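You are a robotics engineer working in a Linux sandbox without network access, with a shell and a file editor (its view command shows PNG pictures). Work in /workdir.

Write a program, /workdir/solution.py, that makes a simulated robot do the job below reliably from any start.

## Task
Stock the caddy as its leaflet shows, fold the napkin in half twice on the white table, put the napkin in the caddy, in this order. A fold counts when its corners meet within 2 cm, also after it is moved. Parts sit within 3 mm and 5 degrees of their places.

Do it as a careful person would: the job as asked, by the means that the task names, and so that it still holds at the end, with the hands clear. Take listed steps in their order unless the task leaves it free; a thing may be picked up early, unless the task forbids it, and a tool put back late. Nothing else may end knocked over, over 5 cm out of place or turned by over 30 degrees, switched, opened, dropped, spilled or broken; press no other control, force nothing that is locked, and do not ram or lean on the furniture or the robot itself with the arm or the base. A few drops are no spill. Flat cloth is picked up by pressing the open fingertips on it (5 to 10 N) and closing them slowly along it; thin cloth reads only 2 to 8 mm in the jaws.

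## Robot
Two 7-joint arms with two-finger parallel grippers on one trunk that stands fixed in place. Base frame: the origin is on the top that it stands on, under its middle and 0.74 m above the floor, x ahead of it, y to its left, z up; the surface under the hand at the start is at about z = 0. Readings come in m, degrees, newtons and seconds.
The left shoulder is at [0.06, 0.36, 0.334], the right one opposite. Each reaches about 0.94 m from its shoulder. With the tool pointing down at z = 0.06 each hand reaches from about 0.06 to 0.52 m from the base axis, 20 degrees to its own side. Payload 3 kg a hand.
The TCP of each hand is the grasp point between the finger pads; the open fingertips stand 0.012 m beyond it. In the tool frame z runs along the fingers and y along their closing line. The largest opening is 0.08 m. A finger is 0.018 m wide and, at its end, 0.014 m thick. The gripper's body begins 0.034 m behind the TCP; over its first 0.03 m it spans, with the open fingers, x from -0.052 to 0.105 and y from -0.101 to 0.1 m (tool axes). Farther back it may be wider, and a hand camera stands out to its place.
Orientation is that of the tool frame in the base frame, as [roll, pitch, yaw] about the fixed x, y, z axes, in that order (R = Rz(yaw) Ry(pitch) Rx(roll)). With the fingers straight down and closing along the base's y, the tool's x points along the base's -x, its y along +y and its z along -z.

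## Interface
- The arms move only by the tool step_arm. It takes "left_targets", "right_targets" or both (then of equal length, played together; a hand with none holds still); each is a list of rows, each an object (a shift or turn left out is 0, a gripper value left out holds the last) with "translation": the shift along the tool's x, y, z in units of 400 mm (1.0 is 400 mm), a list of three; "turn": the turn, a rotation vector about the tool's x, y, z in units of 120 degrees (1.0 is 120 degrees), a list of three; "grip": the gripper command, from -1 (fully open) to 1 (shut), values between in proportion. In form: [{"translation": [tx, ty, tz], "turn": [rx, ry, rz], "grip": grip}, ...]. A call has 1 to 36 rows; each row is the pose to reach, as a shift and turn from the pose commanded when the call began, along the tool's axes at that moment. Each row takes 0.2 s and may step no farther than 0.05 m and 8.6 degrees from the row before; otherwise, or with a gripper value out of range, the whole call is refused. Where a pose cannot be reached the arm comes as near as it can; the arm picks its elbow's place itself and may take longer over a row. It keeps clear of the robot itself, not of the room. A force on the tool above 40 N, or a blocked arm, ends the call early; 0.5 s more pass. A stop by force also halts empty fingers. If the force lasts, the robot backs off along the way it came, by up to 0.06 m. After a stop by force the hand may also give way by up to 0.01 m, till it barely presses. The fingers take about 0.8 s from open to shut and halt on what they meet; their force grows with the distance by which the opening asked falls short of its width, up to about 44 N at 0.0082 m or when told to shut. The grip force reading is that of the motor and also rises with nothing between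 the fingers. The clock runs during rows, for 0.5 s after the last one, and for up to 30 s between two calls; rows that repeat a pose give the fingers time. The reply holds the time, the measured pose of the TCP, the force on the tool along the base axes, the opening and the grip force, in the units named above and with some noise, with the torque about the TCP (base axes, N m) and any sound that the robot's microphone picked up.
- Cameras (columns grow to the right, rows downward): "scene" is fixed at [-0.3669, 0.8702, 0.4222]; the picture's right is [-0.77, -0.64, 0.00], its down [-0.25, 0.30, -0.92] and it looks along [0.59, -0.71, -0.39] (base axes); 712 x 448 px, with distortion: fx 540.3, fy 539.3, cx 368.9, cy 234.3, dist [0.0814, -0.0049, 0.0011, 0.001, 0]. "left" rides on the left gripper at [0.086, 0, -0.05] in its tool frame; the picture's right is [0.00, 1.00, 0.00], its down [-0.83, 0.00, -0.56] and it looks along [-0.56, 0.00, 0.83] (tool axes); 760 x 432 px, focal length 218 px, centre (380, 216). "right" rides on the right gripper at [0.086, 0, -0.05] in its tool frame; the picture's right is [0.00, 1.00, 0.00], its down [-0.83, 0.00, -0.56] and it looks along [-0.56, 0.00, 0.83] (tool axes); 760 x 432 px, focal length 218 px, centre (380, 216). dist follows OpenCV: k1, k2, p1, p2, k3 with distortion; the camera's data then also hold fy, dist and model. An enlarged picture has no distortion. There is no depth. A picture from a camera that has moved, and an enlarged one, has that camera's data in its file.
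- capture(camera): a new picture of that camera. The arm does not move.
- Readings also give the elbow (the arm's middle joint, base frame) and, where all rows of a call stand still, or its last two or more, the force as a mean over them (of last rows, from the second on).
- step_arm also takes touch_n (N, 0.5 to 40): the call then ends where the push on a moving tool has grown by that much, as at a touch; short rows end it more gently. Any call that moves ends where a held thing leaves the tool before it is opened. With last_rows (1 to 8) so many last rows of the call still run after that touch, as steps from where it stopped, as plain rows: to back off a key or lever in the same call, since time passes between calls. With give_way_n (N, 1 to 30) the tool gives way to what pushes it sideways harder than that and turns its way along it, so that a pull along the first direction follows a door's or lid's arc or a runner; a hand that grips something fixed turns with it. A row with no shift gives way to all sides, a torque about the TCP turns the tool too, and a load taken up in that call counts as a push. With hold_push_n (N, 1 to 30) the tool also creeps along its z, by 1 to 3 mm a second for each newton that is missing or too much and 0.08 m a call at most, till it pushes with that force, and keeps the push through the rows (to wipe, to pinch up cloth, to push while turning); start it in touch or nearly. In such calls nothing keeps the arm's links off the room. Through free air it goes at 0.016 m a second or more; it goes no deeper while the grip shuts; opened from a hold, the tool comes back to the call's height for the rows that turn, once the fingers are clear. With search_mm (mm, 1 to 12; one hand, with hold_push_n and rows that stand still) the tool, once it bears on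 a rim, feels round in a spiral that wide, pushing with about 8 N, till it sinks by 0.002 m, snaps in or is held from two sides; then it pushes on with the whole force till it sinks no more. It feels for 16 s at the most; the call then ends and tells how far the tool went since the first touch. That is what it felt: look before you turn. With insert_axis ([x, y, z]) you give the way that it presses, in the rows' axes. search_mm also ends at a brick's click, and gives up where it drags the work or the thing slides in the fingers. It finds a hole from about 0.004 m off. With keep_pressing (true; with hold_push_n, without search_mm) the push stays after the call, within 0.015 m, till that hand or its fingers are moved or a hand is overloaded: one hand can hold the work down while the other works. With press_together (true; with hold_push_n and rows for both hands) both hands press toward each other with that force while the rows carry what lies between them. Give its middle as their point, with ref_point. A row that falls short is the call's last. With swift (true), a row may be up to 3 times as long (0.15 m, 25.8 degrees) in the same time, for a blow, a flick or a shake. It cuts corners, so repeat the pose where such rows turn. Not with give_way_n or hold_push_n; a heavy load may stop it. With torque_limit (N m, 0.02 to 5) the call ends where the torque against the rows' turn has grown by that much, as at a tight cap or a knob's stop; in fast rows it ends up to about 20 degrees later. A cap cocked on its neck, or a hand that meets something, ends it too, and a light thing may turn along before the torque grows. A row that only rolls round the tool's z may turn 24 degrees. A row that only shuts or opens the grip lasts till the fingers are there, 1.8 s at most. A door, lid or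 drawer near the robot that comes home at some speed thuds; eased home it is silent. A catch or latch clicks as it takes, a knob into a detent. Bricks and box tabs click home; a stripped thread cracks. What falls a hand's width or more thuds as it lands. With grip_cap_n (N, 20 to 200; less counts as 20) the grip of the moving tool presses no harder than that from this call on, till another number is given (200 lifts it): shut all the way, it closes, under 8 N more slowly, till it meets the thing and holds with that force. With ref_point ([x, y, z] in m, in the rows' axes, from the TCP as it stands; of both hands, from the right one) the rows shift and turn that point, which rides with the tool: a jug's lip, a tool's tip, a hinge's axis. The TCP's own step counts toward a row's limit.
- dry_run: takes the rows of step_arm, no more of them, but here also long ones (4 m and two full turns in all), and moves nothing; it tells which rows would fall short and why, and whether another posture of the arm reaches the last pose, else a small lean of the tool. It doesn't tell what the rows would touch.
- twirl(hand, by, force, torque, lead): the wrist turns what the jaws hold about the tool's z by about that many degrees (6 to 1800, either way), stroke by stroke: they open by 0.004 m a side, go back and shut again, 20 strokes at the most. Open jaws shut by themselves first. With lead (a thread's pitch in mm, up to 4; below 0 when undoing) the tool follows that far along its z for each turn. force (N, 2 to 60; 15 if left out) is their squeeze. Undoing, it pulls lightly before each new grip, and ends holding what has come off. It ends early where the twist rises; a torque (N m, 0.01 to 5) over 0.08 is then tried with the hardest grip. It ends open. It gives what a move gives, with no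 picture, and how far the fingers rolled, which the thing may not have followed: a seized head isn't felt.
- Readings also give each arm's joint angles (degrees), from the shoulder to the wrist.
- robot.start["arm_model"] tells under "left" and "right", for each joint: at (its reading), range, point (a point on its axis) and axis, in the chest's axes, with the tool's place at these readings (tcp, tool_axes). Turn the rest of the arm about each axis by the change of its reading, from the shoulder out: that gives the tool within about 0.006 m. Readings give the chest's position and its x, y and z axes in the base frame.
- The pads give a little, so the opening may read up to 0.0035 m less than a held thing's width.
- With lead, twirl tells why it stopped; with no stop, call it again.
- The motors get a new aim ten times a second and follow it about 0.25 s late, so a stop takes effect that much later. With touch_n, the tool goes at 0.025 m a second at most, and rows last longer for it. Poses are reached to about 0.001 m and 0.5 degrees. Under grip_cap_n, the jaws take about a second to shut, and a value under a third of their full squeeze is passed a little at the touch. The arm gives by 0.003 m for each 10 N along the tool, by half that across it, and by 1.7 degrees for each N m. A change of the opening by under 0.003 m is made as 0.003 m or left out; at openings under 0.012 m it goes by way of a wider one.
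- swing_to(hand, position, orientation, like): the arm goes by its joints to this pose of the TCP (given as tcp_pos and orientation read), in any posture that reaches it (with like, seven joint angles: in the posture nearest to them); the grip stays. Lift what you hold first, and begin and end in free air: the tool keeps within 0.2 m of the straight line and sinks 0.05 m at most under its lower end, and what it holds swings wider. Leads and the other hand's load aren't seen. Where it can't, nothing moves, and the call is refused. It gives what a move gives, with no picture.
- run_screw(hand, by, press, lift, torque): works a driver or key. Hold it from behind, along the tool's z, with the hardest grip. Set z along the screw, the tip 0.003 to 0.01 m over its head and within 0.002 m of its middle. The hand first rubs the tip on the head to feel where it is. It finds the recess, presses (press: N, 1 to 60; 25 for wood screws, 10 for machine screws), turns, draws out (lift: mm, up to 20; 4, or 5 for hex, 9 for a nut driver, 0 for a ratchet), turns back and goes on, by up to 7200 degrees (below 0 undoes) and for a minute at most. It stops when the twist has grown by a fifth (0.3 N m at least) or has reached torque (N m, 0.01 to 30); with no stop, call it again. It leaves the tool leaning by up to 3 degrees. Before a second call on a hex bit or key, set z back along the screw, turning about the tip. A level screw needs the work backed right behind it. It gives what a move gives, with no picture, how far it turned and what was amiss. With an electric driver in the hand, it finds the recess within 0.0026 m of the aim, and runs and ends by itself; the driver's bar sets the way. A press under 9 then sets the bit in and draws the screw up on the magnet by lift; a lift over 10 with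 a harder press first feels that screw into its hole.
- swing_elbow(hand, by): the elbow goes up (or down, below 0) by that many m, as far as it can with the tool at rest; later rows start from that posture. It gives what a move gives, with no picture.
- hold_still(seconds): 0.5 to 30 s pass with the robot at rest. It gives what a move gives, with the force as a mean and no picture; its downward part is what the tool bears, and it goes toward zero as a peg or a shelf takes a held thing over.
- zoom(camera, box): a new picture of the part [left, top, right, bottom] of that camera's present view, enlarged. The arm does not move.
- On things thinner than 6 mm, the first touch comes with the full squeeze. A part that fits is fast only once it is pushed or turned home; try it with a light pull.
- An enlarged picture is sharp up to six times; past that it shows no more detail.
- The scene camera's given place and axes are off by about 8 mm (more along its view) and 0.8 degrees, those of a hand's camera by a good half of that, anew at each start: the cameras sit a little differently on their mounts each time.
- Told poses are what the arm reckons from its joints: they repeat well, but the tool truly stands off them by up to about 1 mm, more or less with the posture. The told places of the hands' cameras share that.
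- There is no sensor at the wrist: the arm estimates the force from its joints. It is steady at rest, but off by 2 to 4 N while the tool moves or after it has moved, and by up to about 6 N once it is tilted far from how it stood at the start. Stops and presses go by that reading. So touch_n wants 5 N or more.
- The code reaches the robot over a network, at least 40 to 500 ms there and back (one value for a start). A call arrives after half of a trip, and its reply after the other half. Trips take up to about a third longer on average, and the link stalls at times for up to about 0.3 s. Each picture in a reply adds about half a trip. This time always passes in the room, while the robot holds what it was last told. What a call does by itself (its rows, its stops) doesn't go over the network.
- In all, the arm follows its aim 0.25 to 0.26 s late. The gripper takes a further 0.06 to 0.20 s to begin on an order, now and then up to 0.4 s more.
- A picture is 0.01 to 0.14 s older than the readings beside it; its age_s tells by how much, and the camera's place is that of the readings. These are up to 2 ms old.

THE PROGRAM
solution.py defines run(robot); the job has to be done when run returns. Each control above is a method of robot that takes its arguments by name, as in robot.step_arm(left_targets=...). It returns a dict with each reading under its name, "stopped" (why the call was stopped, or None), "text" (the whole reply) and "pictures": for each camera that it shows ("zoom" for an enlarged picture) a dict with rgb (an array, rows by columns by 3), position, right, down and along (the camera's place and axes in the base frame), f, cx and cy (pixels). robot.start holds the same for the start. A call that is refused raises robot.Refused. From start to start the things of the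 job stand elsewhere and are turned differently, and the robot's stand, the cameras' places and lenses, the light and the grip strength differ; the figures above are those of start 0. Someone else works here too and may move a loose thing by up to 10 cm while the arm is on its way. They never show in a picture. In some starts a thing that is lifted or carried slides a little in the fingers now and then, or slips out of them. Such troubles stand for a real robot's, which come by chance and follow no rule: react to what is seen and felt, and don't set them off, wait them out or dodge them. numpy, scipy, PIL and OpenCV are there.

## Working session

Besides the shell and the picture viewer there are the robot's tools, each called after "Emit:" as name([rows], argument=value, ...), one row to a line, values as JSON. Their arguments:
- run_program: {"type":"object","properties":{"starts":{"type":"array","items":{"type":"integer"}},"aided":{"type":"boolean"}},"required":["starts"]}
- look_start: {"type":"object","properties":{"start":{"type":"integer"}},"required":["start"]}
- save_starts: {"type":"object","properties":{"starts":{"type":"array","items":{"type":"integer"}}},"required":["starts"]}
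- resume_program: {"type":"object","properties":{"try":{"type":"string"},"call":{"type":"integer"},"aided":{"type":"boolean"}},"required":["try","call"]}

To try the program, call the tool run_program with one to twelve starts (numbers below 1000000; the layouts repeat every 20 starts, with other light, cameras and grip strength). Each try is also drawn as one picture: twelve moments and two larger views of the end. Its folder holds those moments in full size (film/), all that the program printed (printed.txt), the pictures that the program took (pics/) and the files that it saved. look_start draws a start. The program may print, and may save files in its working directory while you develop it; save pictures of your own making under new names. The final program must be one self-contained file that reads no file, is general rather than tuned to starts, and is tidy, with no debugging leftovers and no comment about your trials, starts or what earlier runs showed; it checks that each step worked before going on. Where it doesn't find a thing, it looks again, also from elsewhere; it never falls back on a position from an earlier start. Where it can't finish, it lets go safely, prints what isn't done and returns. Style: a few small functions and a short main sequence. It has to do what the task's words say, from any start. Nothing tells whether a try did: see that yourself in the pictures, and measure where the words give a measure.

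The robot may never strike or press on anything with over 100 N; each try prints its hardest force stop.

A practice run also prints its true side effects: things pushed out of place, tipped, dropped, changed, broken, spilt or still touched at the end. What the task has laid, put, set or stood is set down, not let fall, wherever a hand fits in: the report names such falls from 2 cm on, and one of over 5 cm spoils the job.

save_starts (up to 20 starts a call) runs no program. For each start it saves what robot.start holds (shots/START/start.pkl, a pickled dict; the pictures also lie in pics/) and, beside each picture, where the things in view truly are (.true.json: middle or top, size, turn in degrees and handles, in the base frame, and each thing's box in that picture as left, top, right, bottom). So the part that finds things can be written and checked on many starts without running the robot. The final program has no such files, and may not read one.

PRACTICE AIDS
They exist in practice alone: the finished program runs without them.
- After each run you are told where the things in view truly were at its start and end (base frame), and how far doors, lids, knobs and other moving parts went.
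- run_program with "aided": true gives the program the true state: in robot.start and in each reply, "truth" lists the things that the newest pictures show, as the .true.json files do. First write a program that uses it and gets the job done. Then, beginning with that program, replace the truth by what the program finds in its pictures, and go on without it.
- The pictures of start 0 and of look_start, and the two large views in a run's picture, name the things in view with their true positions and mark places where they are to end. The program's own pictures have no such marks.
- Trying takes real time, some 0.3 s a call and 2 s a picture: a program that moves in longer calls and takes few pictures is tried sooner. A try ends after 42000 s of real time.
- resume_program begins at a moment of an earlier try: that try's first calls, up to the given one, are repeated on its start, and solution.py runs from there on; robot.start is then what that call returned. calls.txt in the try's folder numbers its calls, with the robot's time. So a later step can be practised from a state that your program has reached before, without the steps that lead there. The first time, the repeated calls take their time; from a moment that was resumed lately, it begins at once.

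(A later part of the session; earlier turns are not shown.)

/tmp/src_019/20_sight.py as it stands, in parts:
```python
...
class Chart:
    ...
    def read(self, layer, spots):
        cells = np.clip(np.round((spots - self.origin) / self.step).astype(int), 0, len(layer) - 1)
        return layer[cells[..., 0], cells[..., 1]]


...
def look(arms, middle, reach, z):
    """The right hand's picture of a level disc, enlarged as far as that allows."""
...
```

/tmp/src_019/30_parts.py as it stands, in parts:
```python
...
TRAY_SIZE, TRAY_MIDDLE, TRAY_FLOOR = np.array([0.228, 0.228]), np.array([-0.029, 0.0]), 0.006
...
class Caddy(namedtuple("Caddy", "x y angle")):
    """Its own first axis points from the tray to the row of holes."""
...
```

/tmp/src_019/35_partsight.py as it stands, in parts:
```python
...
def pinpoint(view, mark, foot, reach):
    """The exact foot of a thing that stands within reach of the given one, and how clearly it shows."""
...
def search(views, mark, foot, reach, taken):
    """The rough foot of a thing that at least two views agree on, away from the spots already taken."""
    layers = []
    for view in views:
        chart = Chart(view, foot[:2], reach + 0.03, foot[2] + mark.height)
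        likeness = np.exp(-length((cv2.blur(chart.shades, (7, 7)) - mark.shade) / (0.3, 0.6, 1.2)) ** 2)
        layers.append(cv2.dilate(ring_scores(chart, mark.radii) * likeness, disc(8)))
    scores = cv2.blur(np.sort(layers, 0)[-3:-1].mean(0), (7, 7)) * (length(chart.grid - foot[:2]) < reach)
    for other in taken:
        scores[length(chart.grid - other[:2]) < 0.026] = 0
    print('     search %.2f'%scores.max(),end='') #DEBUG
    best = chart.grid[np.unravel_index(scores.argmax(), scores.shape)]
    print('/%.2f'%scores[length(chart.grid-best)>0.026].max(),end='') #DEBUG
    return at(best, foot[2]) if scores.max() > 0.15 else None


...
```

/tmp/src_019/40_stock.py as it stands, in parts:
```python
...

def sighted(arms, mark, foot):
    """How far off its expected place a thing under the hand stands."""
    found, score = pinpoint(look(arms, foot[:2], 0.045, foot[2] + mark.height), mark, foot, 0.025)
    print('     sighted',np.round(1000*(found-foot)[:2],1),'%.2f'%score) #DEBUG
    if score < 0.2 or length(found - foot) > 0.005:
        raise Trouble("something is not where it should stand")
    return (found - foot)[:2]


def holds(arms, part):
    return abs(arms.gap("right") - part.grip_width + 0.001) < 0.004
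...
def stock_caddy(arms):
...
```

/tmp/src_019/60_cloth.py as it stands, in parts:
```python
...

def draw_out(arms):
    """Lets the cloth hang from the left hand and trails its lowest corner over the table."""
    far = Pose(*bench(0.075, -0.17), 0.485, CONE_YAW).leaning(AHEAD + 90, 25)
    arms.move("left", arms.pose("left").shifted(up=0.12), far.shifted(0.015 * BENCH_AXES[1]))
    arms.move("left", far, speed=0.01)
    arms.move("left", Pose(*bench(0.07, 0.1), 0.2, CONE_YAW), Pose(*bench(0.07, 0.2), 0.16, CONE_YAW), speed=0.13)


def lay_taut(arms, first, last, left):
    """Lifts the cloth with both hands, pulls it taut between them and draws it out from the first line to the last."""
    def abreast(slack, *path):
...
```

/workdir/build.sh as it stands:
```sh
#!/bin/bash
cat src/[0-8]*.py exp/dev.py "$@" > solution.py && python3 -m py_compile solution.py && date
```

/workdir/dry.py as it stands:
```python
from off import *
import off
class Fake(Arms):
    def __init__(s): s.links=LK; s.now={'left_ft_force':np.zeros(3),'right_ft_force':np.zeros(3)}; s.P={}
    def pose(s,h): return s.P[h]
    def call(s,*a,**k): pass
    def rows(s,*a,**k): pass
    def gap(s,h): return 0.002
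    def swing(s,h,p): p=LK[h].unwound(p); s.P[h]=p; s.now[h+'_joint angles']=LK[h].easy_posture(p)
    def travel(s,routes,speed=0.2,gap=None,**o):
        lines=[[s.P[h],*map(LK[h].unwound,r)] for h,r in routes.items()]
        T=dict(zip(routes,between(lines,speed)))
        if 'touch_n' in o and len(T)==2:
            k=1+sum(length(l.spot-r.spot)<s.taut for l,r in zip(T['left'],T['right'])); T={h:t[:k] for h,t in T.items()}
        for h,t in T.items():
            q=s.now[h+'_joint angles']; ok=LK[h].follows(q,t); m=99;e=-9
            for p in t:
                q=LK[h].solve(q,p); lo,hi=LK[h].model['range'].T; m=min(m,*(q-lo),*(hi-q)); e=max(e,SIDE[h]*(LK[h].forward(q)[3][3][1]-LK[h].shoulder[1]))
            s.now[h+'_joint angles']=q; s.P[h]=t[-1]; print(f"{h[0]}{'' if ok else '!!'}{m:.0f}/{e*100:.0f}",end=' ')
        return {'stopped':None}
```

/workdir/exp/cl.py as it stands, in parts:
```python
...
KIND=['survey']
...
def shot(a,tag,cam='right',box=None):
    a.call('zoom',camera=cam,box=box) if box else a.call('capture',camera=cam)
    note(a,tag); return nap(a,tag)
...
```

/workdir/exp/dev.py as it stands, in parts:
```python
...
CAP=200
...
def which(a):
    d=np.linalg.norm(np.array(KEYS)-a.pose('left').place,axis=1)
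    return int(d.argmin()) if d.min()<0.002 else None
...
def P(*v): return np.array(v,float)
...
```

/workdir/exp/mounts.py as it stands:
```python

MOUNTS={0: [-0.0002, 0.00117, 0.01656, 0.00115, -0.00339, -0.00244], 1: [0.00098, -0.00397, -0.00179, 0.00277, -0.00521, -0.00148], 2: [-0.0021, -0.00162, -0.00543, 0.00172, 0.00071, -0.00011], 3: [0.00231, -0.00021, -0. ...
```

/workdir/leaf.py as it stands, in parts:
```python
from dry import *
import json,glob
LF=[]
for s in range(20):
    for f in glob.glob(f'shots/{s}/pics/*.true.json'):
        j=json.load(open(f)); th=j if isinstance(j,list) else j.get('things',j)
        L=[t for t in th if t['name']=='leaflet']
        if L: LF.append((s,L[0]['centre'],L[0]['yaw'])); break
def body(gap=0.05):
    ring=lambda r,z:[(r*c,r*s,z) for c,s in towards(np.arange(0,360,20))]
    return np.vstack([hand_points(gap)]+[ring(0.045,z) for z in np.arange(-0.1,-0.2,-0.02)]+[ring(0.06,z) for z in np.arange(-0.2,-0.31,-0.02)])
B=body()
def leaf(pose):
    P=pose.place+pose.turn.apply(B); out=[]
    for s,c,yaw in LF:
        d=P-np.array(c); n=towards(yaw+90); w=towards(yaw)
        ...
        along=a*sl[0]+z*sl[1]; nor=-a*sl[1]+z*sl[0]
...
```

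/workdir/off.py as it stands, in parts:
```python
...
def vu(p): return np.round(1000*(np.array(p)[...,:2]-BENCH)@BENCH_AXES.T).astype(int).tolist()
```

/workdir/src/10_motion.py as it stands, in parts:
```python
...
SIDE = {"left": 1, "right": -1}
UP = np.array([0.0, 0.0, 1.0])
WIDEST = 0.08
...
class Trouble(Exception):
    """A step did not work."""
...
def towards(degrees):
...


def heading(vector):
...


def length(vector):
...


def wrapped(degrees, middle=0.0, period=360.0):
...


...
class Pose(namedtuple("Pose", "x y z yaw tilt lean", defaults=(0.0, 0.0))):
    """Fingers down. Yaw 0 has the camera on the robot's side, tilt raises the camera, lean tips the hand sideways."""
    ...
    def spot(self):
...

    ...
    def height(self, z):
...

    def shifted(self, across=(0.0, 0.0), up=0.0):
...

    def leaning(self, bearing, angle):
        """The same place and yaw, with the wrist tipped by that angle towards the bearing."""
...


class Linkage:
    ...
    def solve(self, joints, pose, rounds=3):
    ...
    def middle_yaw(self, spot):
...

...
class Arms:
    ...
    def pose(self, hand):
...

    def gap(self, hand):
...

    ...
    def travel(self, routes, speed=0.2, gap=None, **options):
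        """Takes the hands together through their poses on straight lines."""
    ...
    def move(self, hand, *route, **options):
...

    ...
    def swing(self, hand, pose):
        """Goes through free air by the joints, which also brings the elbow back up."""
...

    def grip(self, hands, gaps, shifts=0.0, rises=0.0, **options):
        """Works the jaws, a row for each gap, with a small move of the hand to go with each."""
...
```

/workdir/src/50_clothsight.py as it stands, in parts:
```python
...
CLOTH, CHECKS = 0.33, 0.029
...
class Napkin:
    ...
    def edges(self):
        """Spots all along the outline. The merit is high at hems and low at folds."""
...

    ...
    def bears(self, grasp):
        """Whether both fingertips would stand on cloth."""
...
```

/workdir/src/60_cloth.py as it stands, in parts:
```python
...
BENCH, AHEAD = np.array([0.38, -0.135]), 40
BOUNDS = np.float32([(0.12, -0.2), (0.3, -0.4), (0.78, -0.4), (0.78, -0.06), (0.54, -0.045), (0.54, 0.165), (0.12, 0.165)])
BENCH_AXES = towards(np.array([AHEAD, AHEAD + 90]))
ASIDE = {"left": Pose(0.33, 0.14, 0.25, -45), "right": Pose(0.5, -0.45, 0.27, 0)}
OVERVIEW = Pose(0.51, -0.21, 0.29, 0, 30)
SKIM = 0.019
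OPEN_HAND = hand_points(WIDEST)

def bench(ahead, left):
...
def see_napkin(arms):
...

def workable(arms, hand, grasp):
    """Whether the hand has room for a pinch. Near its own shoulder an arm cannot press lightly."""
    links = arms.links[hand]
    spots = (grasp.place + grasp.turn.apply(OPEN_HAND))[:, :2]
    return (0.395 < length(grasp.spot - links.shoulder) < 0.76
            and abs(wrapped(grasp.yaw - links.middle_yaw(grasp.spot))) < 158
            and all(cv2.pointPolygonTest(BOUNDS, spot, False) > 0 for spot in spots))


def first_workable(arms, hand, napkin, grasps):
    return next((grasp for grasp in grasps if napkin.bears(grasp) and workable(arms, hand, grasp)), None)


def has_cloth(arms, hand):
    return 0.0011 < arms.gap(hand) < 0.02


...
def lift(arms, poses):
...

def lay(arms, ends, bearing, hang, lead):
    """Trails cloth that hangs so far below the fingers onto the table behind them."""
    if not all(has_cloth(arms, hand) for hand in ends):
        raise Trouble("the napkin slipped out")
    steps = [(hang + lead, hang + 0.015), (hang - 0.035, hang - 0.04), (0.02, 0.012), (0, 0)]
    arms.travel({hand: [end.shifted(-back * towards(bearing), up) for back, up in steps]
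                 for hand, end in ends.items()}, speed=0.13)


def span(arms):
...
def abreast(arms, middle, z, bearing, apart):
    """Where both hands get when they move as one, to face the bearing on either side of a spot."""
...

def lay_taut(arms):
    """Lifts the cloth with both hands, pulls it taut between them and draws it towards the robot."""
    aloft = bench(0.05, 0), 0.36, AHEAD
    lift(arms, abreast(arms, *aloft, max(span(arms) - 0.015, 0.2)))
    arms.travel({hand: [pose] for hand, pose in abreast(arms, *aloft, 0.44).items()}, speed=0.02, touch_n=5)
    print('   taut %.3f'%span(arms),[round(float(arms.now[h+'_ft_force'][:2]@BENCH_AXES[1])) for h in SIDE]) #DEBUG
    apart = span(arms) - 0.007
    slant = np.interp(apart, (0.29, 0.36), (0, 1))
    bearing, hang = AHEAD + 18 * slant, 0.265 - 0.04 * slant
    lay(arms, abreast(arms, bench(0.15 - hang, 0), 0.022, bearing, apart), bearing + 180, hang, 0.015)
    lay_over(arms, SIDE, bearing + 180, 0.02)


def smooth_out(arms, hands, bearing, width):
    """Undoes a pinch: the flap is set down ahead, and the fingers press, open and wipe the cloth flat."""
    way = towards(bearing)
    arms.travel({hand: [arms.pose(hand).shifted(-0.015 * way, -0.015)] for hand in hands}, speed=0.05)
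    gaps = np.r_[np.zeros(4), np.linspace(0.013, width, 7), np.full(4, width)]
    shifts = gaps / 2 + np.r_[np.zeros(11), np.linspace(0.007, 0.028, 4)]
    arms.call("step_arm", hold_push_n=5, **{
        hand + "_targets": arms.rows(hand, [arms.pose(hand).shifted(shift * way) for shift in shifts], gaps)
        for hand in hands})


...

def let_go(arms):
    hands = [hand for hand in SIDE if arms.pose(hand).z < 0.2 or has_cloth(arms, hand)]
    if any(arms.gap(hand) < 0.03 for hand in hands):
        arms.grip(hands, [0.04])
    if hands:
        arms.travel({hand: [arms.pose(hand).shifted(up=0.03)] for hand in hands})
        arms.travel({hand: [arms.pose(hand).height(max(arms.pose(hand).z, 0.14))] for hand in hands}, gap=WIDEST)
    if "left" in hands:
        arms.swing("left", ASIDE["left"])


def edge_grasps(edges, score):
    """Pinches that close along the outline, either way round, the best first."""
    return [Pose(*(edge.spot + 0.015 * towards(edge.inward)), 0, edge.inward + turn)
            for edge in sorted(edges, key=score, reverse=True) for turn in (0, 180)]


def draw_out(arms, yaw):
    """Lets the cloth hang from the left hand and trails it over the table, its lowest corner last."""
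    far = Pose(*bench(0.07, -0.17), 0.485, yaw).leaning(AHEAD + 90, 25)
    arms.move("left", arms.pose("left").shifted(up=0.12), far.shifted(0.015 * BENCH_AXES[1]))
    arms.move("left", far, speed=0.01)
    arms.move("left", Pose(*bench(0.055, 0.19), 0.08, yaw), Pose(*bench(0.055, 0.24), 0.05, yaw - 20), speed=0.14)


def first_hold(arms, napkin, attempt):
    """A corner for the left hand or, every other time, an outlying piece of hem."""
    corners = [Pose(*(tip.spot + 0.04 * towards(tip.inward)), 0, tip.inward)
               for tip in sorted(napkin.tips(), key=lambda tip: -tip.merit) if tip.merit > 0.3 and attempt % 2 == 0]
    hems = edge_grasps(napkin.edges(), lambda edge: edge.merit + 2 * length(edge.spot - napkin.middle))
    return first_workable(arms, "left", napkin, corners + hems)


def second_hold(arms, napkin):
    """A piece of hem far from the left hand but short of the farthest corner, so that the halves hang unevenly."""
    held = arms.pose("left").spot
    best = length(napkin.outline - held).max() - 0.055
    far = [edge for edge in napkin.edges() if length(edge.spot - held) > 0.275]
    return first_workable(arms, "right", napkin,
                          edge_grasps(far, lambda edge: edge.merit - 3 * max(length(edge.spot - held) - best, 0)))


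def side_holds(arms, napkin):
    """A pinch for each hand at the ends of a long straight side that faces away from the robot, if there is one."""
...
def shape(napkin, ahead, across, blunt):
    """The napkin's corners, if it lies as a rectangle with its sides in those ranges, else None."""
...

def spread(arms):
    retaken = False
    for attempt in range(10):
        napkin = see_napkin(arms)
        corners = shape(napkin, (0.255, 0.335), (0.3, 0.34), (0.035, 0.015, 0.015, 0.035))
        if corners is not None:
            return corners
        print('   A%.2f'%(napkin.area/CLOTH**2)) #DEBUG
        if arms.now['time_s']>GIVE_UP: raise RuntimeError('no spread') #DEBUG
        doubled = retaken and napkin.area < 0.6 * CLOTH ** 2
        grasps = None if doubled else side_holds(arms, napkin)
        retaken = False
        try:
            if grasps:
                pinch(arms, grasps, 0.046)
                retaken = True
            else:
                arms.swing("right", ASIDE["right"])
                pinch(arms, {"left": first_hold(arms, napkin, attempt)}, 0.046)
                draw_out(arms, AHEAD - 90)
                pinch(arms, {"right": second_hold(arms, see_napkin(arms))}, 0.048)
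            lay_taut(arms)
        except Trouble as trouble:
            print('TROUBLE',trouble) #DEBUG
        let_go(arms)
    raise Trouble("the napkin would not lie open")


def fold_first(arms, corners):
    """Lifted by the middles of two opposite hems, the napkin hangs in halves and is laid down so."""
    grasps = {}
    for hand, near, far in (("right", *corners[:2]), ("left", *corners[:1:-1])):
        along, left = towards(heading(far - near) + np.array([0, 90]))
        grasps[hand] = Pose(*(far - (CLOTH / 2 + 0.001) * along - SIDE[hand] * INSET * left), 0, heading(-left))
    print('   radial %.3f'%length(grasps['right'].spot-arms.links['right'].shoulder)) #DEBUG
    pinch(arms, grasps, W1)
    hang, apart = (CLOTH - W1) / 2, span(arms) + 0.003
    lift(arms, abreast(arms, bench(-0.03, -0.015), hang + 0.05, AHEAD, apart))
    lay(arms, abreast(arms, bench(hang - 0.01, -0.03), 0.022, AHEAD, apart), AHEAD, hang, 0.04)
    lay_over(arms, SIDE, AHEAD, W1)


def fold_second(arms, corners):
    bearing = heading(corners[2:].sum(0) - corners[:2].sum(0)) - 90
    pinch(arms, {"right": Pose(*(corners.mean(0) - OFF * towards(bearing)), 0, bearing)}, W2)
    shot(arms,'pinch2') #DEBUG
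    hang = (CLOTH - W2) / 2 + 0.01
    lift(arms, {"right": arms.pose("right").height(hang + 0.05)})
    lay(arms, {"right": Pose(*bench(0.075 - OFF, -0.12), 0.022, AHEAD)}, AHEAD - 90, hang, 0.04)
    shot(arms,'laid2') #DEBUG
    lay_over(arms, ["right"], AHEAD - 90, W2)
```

```bash
cd /workdir && cp src/60_cloth.py exp/old/60_cloth_a.py && python3 - <<'EOF'
import re
s=open('src/60_cloth.py').read()
def sub(name,new):
    global s
    m=re.search(r'^def '+name+r'\(.*?(?=^def |\Z)',s,re.S|re.M); assert m,name
    s=s[:m.start()]+(new.strip('\n')+'\n\n\n' if new.strip() else '')+s[m.end():]
sub('workable','''
def eased(arms, hand, grasp):
    """Near its own shoulder an arm cannot press lightly, so the wrist is tipped away from it as far as needed."""
    outward = grasp.spot - arms.links[hand].shoulder
    tilt = 280 * max(0.42 - length(outward), 0) / np.cos(np.radians(grasp.yaw - heading(outward)))
    return grasp._replace(tilt=tilt)


def workable(arms, hand, grasp):
    """Whether the hand has room for a pinch."""
    links = arms.links[hand]
    spots = (grasp.place + grasp.turn.apply(OPEN_HAND))[:, :2]
    return (-14 < grasp.tilt < 35 and length(grasp.spot - links.shoulder) < 0.76
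            and abs(wrapped(grasp.yaw - links.middle_yaw(grasp.spot))) < 155
            and all(cv2.pointPolygonTest(BOUNDS, spot, False) > 0 for spot in spots))
''')
sub('first_workable','''
def first_workable(arms, hand, napkin, grasps):
    grasps = (eased(arms, hand, grasp) for grasp in grasps if napkin.bears(grasp))
    return next((grasp for grasp in grasps if workable(arms, hand, grasp)), None)
''')
sub('has_cloth','''
def check_hold(arms, hands):
    if not all(0.0011 < arms.gap(hand) < 0.02 for hand in hands):
        raise Trouble("the napkin is not between the fingers")
''')
sub('pinch','''
def pinch(arms, grasps, push=8, pinning=(0.0, 0.0)):
    """The pressed fingertips gather a pleat, then ease off and shut on it. The pinning finger stays put."""
    if None in grasps.values():
        raise Trouble("the napkin cannot be pinched where it lies")
    for hand, grasp in grasps.items():
        arms.swing(hand, grasp.height(0.13))
    arms.travel({hand: [grasp.height(0.045)] for hand, grasp in grasps.items()}, gap=PLEAT)
    arms.travel({hand: [grasp.height(SKIM + abs(grasp.tilt) / 10000)] for hand, grasp in grasps.items()})
    gaps, down = [PLEAT] * 5, grasp.turn.inv().apply(-UP).tolist()
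    for _ in range(3):
        gaps += [*np.linspace(gaps[-1], 0.013, int((gaps[-1] - 0.013) / 0.0034) + 1)[1:]]
        shifts = np.outer(gaps[0] - np.array(gaps), pinning) / 2
        stopped = arms.grip(grasps, gaps, shifts, hold_push_n=push, insert_axis=down)["stopped"]
        if stopped and "left the tool" not in stopped:
            raise Trouble(f"a pinch ended early: {stopped}")
        gaps = [max(map(arms.gap, grasps))]
        if gaps[0] < 0.022:
            break
    arms.grip(grasps, [gaps[0], gaps[0], gaps[0] / 2, 0], rises=0.0015 + 0.0003 * push * (not stopped))
    print('   pinch',*[(h,vu(g.spot),round(g.yaw),round(g.tilt),arms.gap(h)) for h,g in grasps.items()],round(arms.now['time_s']),(arms.now['stopped'] or '')[:70]) #DEBUG
    check_hold(arms, grasps)
''')
sub('lay','''
def lay(arms, ends, bearing, hang, lead):
    """Trails cloth that hangs so far below the fingers onto the table behind them, and frees it."""
    check_hold(arms, ends)
    steps = [(hang + lead, hang + 0.015), (hang - 0.035, hang - 0.04), (0.02, 0.012), (0, 0)]
    arms.travel({hand: [end.shifted(-back * towards(bearing), up) for back, up in steps]
                 for hand, end in ends.items()}, speed=0.13)
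    check_hold(arms, ends)
''')
sub('lay_taut','''
def lay_taut(arms):
    """Lifts the cloth with both hands, pulls it taut between them and draws it towards the robot."""
    aloft = bench(0.05, 0), 0.36, AHEAD
    lift(arms, abreast(arms, *aloft, max(span(arms) - 0.015, 0.2)))
    arms.travel({hand: [pose] for hand, pose in abreast(arms, *aloft, 0.44).items()}, speed=0.02, touch_n=5)
    print('   taut %.3f'%span(arms),[round(float(arms.now[h+'_ft_force'][:2]@BENCH_AXES[1])) for h in SIDE]) #DEBUG
    apart = span(arms) - 0.007
    slant = np.interp(apart, (0.29, 0.36), (0, 1))
    bearing, hang = AHEAD + 18 * slant, 0.265 - 0.04 * slant
    lay(arms, abreast(arms, bench(0.15 - hang, -0.02), 0.022, bearing, apart), bearing + 180, hang, 0.015)
    lay_over(arms, SIDE, bearing + 180, 0.035)
''')
sub('smooth_out','')
sub('lay_over','''
def lay_over(arms, hands, bearing, sweep):
    """The jaws open, and the rear finger tips the standing pleat over ahead."""
    shifts = np.outer([0.005, 0.015, 0.025, (0.015 + sweep) / 2, sweep], towards(bearing))
    arms.grip(hands, [0.02, 0.04, 0.04, 0.04, 0.04], shifts, [0, 0, 0.002, 0.008, 0.02])
''')
sub('let_go','''
def let_go(arms):
    """Sets down what the hands hold, raises them and takes the left one out of the picture."""
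    hands = [hand for hand in SIDE if arms.pose(hand).z < 0.2 or arms.gap(hand) < 0.03]
    if any(arms.gap(hand) < 0.03 for hand in hands):
        arms.grip(hands, [0.04])
    if hands:
        arms.travel({hand: [arms.pose(hand).shifted(up=0.03)] for hand in hands})
        outward = np.clip(-0.05 - min((arms.pose(hand).spot - BENCH) @ BENCH_AXES[0] for hand in hands), 0, 0.08)
        arms.travel({hand: [arms.pose(hand).shifted(outward * BENCH_AXES[0]).height(max(arms.pose(hand).z, 0.14))]
                     for hand in hands}, gap=WIDEST)
    if "left" in hands:
        if span(arms) < 0.2:
            arms.move("left", arms.pose("left").shifted(0.16 * BENCH_AXES[1], 0.03))
        arms.swing("left", ASIDE["left"])
''')
sub('draw_out','''
def draw_out(arms):
    """Lets the cloth hang from the left hand and trails it over the table, its lowest corner last."""
    yaw = AHEAD - 90
    far = Pose(*bench(0, -0.17), 0.475, yaw).leaning(AHEAD + 90, 25)
    arms.move("left", arms.pose("left").shifted(up=0.12), far.shifted(0.015 * BENCH_AXES[1]))
    arms.move("left", far, speed=0.01)
    arms.move("left", Pose(*bench(0.115, 0.23), 0.085, yaw), Pose(*bench(0.13, 0.28), 0.065, yaw - 20), speed=0.14)
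    check_hold(arms, ["left"])
''')
sub('second_hold','''
def second_hold(arms, napkin, tried):
    """A piece of hem far from the left hand but short of the farthest corner, so that the halves hang unevenly."""
    held = arms.pose("left").spot
    best = length(napkin.outline - held).max() - 0.055
    far = [edge for edge in napkin.edges()
           if length(edge.spot - held) > 0.275 and all(length(edge.spot - spot) > 0.05 for spot in tried)]
    return first_workable(arms, "right", napkin,
                          edge_grasps(far, lambda edge: edge.merit - 3 * max(length(edge.spot - held) - best, 0)))


def shake_out(arms, napkin, attempt):
    """Gets a heaped napkin into both hands, by a single layer at two points far apart."""
    arms.swing("right", ASIDE["right"])
    pinch(arms, {"left": first_hold(arms, napkin, attempt)})
    draw_out(arms)
    tried = []
    for tries_left in (1, 0):
        pinch(arms, {"right": second_hold(arms, see_napkin(arms), tried)})
        if arms.gap("right") < 0.0027 or not tries_left:
            return
        tried.append(arms.pose("right").spot)
        arms.grip(["right"], [0.04])
        arms.move("right", arms.pose("right").height(0.14))
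''')
sub('spread','''
def spread(arms):
    retaken = False
    for attempt in range(12):
        napkin = see_napkin(arms)
        corners = shape(napkin, (0.255, 0.335), (0.3, 0.34), (0.035, 0.015, 0.015, 0.035))
        if corners is not None:
            return corners
        print('   A%.2f'%(napkin.area/CLOTH**2)) #DEBUG
        if arms.now['time_s']>GIVE_UP: raise RuntimeError('no spread') #DEBUG
        doubled = retaken and napkin.area < 0.6 * CLOTH ** 2
        grasps = None if doubled else side_holds(arms, napkin)
        retaken = False
        try:
            if grasps:
                pinch(arms, grasps)
                retaken = True
            else:
                shake_out(arms, napkin, attempt)
            lay_taut(arms)
        except Trouble as trouble:
            print('TROUBLE',trouble) #DEBUG
        let_go(arms)
    raise Trouble("the napkin would not lie open")
''')
sub('fold_first','''
def fold_first(arms, corners):
    """Lifted by the middles of two opposite hems, the napkin hangs in halves and is laid down so."""
    grasps = {}
    for hand, near, far in (("right", *corners[:2]), ("left", *corners[:1:-1])):
        along, left = towards(heading(far - near) + np.array([0, 90]))
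        grasp = Pose(*(far - CLOTH / 2 * along - SIDE[hand] * 0.014 * left), 0, heading(-left))
        grasps[hand] = eased(arms, hand, grasp)
    pinch(arms, grasps)
    apart = span(arms) + 0.003
    lift(arms, abreast(arms, bench(0.03, -0.02), HANG + 0.05, AHEAD, apart))
    shot(arms,'hang1') #DEBUG
    lay(arms, abreast(arms, bench(-0.08, -0.02), 0.022, AHEAD, apart), AHEAD + 180, HANG, 0.04)
    lay_over(arms, SIDE, AHEAD + 180, 0.05)
    let_go(arms)
''')
sub('fold_second','''
def fold_second(arms, corners):
    """The left hand pleats both hems at their middle, the right one takes the same pleat at the first crease."""
    bearing = heading(corners[2:].sum(0) - corners[:2].sum(0)) - 90
    along, left = towards(bearing + np.array([0, 90]))
    hem = Pose(*(corners[1:3].mean(0) - 0.02 * along), 0, bearing, 33)
    crease = Pose(*(hem.spot - 0.124 * along), 0.0175, bearing)
    arms.swing("right", crease.shifted(-0.2 * left, 0.15))
    pinch(arms, {"left": hem}, 14)
    shot(arms,'pinch2','left') #DEBUG
    arms.move("right", crease.shifted(-0.025 * along - 0.08 * left, 0.07), crease.shifted(-0.025 * along, 0.04),
              crease.shifted(-0.015 * along, 0.012), gap=PLEAT)
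    arms.move("right", crease, speed=0.08)
    arms.grip(["right"], np.linspace(0.04, 0, 6))
    print('   R',arms.gap('right')); shot(arms,'both','left') #DEBUG
    check_hold(arms, SIDE)
    ends = {"left": Pose(*bench(0.054, -0.09), 0.025, AHEAD, 33), "right": Pose(*bench(-0.07, -0.09), 0.022, AHEAD)}
    lift(arms, {hand: end.shifted(0.1 * left, HANG + 0.03) for hand, end in ends.items()})
    shot(arms,'hang2') #DEBUG
    lay(arms, ends, AHEAD - 90, HANG, 0.035)
    shot(arms,'laid2','left') #DEBUG
    lay_over(arms, SIDE, AHEAD - 90, 0.05)
    let_go(arms)


def stow(arms, corners, caddy):
    """Takes the folded napkin by its second crease and draws it low over the caddy's rim into the tray."""
    yaw = heading(corners[1] - corners[0])
    inward = towards(yaw + 90)
    grasp = Pose(*(corners[:2].mean(0) + 0.01 * inward), 0, yaw, 20)
    pinch(arms, {"right": grasp}, pinning=inward)
    shot(arms,'pinch3') #DEBUG
    gate, inside, end = (Pose(*caddy.spot(TRAY_MIDDLE + (aside, ahead)), z, caddy.angle + turn, 20)
                         for aside, ahead, z, turn in ((-0.015, 0.17, 0.062, -15), (0, -0.01, 0.062, 0), (0, -0.048, 0.03, 0)))
    arms.move("right", grasp.height(0.04), grasp._replace(x=gate.x, z=0.04, yaw=gate.yaw), speed=0.07)
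    shot(arms,'turned') #DEBUG
    arms.move("right", gate, speed=0.07)
    shot(arms,'gate') #DEBUG
    if DRY: arms.move('right',gate.height(0.024)); lay_over(arms,['right'],-90,0.035); return let_go(arms) #DEBUG
    arms.move("right", inside, speed=0.07)
    shot(arms,'inside') #DEBUG
    arms.move("right", end, speed=0.07)
    shot(arms,'end') #DEBUG
    check_hold(arms, ["right"])
    lay_over(arms, ["right"], caddy.angle - 90, 0.03)
    arms.move("right", arms.pose("right").shifted(up=0.05), end.height(0.2))
''')
s=s.replace("SKIM = 0.019\n","SKIM, PLEAT, HANG = 0.019, 0.049, 0.145\n")
open('src/60_cloth.py','w').write(s.rstrip('\n')+'\n')
s=open('src/40_stock.py').read()
sub('sighted','''
def sighted(arms, mark, foot):
    """How far off its expected place a thing under the hand stands."""
    view = look(arms, foot[:2], 0.045, foot[2] + mark.height)
    found, score = pinpoint(view, mark, foot, 0.005)
    print('     sighted',np.round(1000*(found-foot)[:2],1),'%.2f/%.2f'%(score,pinpoint(view, mark, foot, 0.025)[1])) #DEBUG
    if score < max(0.17, 0.65 * pinpoint(view, mark, foot, 0.025)[1]):
        raise Trouble("something is not where it should stand")
    return (found - foot)[:2]
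''')
open('src/40_stock.py','w').write(s)
EOF
sed -i 's/if scores.max() > 0.15 else None/if scores.max() > 0.11 else None/' src/35_partsight.py
cat > exp/e19.py <<'EOF'
def main(a):
    global CAP,GIVE_UP,DRY
    s=which(a); CAP=900; DRY=s in CLOTH_ONLY
    if DRY: a.mount=np.array(MOUNTS[s]); caddy=Caddy(0.357,-0.52,0)
    a.swing('left',ASIDE['left'])
    if not DRY: caddy=stock_caddy(a); a.move('right',a.pose('right').height(0.22)); print('MOUNT',a.mount.round(5).tolist(),caddy)
    GIVE_UP=a.now['time_s']+150
    KIND[0]='spread'; q=spread(a); print('   FLAT',vu(corners(a)),vu(q))
    fold_first(a,q); KIND[0]='fold1'; n=see_napkin(a); gaps(corners(a),'1')
    q=shape(n,(0.13,0.2),(0.29,0.36),0.04)
    fold_second(a,q); KIND[0]='fold2'; n=see_napkin(a); gaps(corners(a),'2')
    q=shape(n,(0.12,0.21),(0.12,0.21),0.04)
    stow(a,q,caddy); KIND[0]='carry'
    if DRY: see_napkin(a)
    else: a.move('right',Pose(0.42,-0.5,0.25,0,30)); look(a,caddy.spot(),0.2,0.01)
    gaps(corners(a),'3')
CLOTH_ONLY=(1,4,5,8,9,10)
EOF
cat off.py viz.py | head -50
```

```text
import glob,pickle,json,sys,time
for f in sorted(glob.glob('src/[0-8]*.py')): exec(compile(open(f).read(),f,'exec'))
np.set_printoptions(precision=2,suppress=True,linewidth=200)
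START=pickle.load(open('shots/0/start.pkl','rb'))
LK={h:Linkage(h,START) for h in SIDE}
def loadpic(f):
    from PIL import Image
    p={k:(np.array(v) if isinstance(v,list) else v) for k,v in json.load(open(f[:-4]+'.json')).items()}
    p['rgb']=np.array(Image.open(f).convert('RGB'));return p
def metas(d):
    fs={int(f.split('/')[-1].split('_')[0]):f for f in glob.glob(d+'/pics/*.png')}
    L=pickle.load(open(d+'/log.pkl','rb')); pics=[i+1 for i,l in enumerate(L) if l[0] in('zoom','capture')]
    fs=dict(zip(pics,[fs[k] for k in sorted(fs) if k][-len(pics):]))
    return [(kind,part,fs[n],tr) for n,kind,part,tr in pickle.load(open(d+'/meta.pkl','rb'))]
exec(open('exp/mounts.py').read())
def vu(p): return np.round(1000*(np.array(p)[...,:2]-BENCH)@BENCH_AXES.T).astype(int).tolist()
from off import *
from PIL import Image
def px(c,s): return tuple(int(round(x)) for x in ((np.array(s)[:2]-c.origin)/c.step)[::-1])
def drawnap(n,label=''):
    c=n.chart; im=np.ascontiguousarray(c.rgb.astype(np.uint8))
    cv2.polylines(im,[np.array([px(c,s) for s in n.outline])],True,(0,160,0),1)
    for t in n.tips():
        cv2.line(im,px(c,t.spot),px(c,t.spot+0.03*towards(t.inward)),(0,0,255),2)
        cv2.putText(im,'%d'%t.angle,px(c,t.spot),0,0.45,(0,0,0),1)
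    cv2.putText(im,label,(3,14),0,0.45,(0,0,255),1)
    return im
def sheet(ims,cols,out='view/m.jpg',scale=1):
    h=max(i.shape[0] for i in ims);w=max(i.shape[1] for i in ims)
    S=np.zeros((h*((len(ims)+cols-1)//cols),w*cols,3),np.uint8)
    for k,i in enumerate(ims): S[k//cols*h:k//cols*h+i.shape[0],k%cols*w:k%cols*w+i.shape[1]]=np.clip(i,0,255)
    if scale!=1: S=cv2.resize(S,None,fx=scale,fy=scale,interpolation=cv2.INTER_AREA)
    Image.fromarray(S).save(out,quality=88)
```

```bash
cd /workdir && python3 - <<'EOF'
s=open('src/60_cloth.py').read()
s=s.replace('''    arms.move("right", grasp.height(0.04), grasp._replace(x=gate.x, z=0.04, yaw=gate.yaw), speed=0.07)
    shot(arms,'turned') #DEBUG
    arms.move("right", gate, speed=0.07)
''','''    arms.move("right", grasp.height(0.03), gate, speed=0.07)
''').replace("(-0.015, 0.17, 0.062, -15)","(-0.015, 0.17, 0.062, -18)").replace("bench(0.115, 0.23), 0.085, yaw), Pose(*bench(0.13, 0.28), 0.065,","bench(0.115, 0.22), 0.09, yaw), Pose(*bench(0.135, 0.27), 0.07,")
open('src/60_cloth.py','w').write(s)
EOF
python3 - <<'EOF'
from leaf import *
off.shot=lambda *a,**k:None; off.DRY=False
def fgrip(s,hands,gaps,shifts=0.0,rises=0.0,**o):
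    sh=np.broadcast_to(shifts,(len(gaps),2))[-1]; r=np.broadcast_to(rises,len(gaps))[-1]
    for h in hands: s.P[h]=s.P[h].shifted(sh,r); s.now[h+'_joint angles']=LK[h].solve(s.now[h+'_joint angles'],s.P[h],5)
    print('g',[int(s.now[h+'_joint angles'][3]) for h in hands],end=' ')
    return {'stopped':None}
Fake.grip=fgrip
a=Fake(); a.now.update(time_s=0,stopped=None); a.swing('right',ASIDE['right'])
for yaw in (-190,-120,-50,20,60):
    a.swing('left',Pose(0.47,-0.15,0.015,yaw)); draw_out(a); print()
print(leaf(Pose(*bench(0,-0.17),0.475,-50).leaning(130,25)))
for spot,yaw in (((0.39,-0.2),20),((0.39,-0.2),-160),((0.5,-0.15),200),((0.5,-0.15),20),((0.5,-0.2),150)):
    a.swing('left',Pose(*bench(0.135,0.27),0.07,-70)); g=eased(a,'right',Pose(*spot,0.015,yaw)); print(round(g.tilt),workable(a,'right',g)); a.swing('right',g); a.taut=0.3; lay_taut(a); let_go(a); print()
for t in (0.22,0.3):
    a.swing('left',Pose(*bench(0.12,0.12),0.015,-50)); a.swing('right',Pose(*bench(0.12,-0.1),0.015,-50)); a.taut=t; lay_taut(a); let_go(a); print()
q=np.array([bench(v,u) for v,u in ((-.17,-.185),(.155,-.185),(.155,.145),(-.17,.145))]); fold_first(a,q); print()
q=np.array([bench(v,u) for v,u in ((-.095,-.185),(.07,-.185),(.07,.145),(-.095,.145))]); fold_second(a,q); print()
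q=np.array([bench(v,u) for v,u in ((-.09,-.105),(.075,-.105),(.075,.06),(-.09,.06))]); stow(a,q,Caddy(0.357,-0.52,0))
EOF
```

```text
l58/-16 l68/-17 l5/-5 
l58/-15 l68/-16 l5/-5 
l58/-15 l68/-15 l5/-5 
l48/-15 l68/-15 l5/-5 
l8/-14 l68/-15 l5/-5 
(np.float64(0.31110374744619457), 12, np.float64(0.3772977722249477))
15 True
l4/4 r22/0 l33/3 r47/0    taut 0.364 [0, 0]
l16/4 r26/-0 g [134, 153] g [134, 153] l39/-17 r20/-2 l31/-10 r23/-2 
-15 False
l4/4 r!!-3/0 l33/3 r!!-3/0    taut 0.364 [0, 0]
l16/4 r!!-13/-0 g [134, 148] g [134, 148] l38/-17 r23/-13 l31/-11 r18/-13 
0 True
l4/4 r16/0 l33/4 r16/0    taut 0.359 [0, 0]
l17/4 r!!-10/-1 g [134, 154] g [134, 154] l38/-18 r!!-13/-1 l31/-11 r!!-10/-2 
0 True
l4/4 r34/0 l33/4 r47/0    taut 0.359 [0, 0]
l17/4 r25/-1 g [134, 154] g [134, 154] l38/-18 r18/-1 l31/-11 r22/-2 
0 True
l4/5 r31/-0 l30/5 r49/-0    taut 0.402 [0, 0]
l13/5 r29/-1 g [136, 149] g [136, 149] l36/-17 r23/-1 l28/-10 r27/-1 
l31/-1 r37/1 l44/-1 r42/1    taut 0.221 [0, 0]
l37/-1 r7/-0 g [126, 173] g [126, 173] l46/-20 r!!-1/-1 l40/-14 r2/-1 
l31/-1 r37/1 l37/3 r42/1    taut 0.307 [0, 0]
l27/2 r13/-1 g [134, 167] g [134, 167] l39/-18 r5/-1 l32/-11 r8/-0 
r24/-3 l29/-13 r26/-4 l32/-18 g [147, 142] g [147, 142]    pinch ('right', [-10, -171], -50, 0, 0.002) ('left', [-10, 131], -50, 0, 0.002) 0 
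l28/-5 r24/-2 l28/-5 r16/-2 g [136, 166] g [136, 166] l36/-18 r7/-0 l30/-11 r10/-1 
l60/-17 l57/-19 g [106] g [107]    pinch ('left', [50, -20], 40, 33, 0.002) 0 
r1/-0 r8/-7 g [164]    R 0.002
l57/-12 r4/-3 l40/-9 r4/-1 g [74, 158] g [74, 158] l45/-21 r13/2 l49/-20 r13/-2 l55/-12 
r32/-5 r34/-8 g [141] g [141]    pinch ('right', [-7, -95], 40, 20, 0.002) 0 
r5/-0 r6/4 r17/6 g [151] r20/6 
```

```bash
cd /workdir && python3 - <<'EOF'
s=open('src/60_cloth.py').read()
def rep(a,b):
    global s
    assert a in s,a; s=s.replace(a,b)
rep('''def edge_grasps(edges, score):
    """Pinches that close along the outline, either way round, the best first."""
    return [Pose(*(edge.spot + 0.015 * towards(edge.inward)), 0, edge.inward + turn)
            for edge in sorted(edges, key=score, reverse=True) for turn in (0, 180)]''','''def edge_grasps(hand, edges, score):
    """Pinches that close along the outline, the best first."""
    return [Pose(*(edge.spot + 0.015 * towards(edge.inward)), 0, wrapped(edge.inward, -60 * SIDE[hand], 180))
            for edge in sorted(edges, key=score, reverse=True)]''')
rep("hems = edge_grasps(napkin.edges(),","hems = edge_grasps(\"left\", napkin.edges(),")
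rep('''    return first_workable(arms, "right", napkin,
                          edge_grasps(far, lambda edge: edge.merit - 3 * max(length(edge.spot - held) - best, 0)))''','''    grasps = edge_grasps("right", far, lambda edge: edge.merit - 3 * max(length(edge.spot - held) - best, 0))
    return first_workable(arms, "right", napkin, grasps)''')
rep('''    lay(arms, abreast(arms, bench(0.15 - hang, -0.02), 0.022, bearing, apart), bearing + 180, hang, 0.015)''','''    end = bench(0.15 - hang, min(apart / 2 - 0.165, -0.02))
    lay(arms, abreast(arms, end, 0.022, bearing, apart), bearing + 180, hang, 0.015)''')
rep("bench(-0.08, -0.02), 0.022","bench(-0.072, -0.025), 0.022"); rep("bench(0.03, -0.02)","bench(0.03, -0.025)")
rep('''    arms.move("right", crease.shifted(-0.025 * along - 0.08 * left, 0.07), crease.shifted(-0.025 * along, 0.04),
              crease.shifted(-0.015 * along, 0.012), gap=PLEAT)''','''    over = crease.shifted(-0.016 * along, 0.028)
    arms.move("right", over.shifted(-0.08 * left, 0.015), over, crease.shifted(-0.012 * along, 0.012), gap=PLEAT)''')
rep("bench(0.054, -0.09)","bench(0.06, -0.09)"); rep("bench(-0.07, -0.09)","bench(-0.064, -0.09)")
open('src/60_cloth.py','w').write(s)
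EOF
./build.sh exp/mounts.py exp/cl.py exp/e19.py
```

```text
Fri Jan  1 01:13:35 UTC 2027
```

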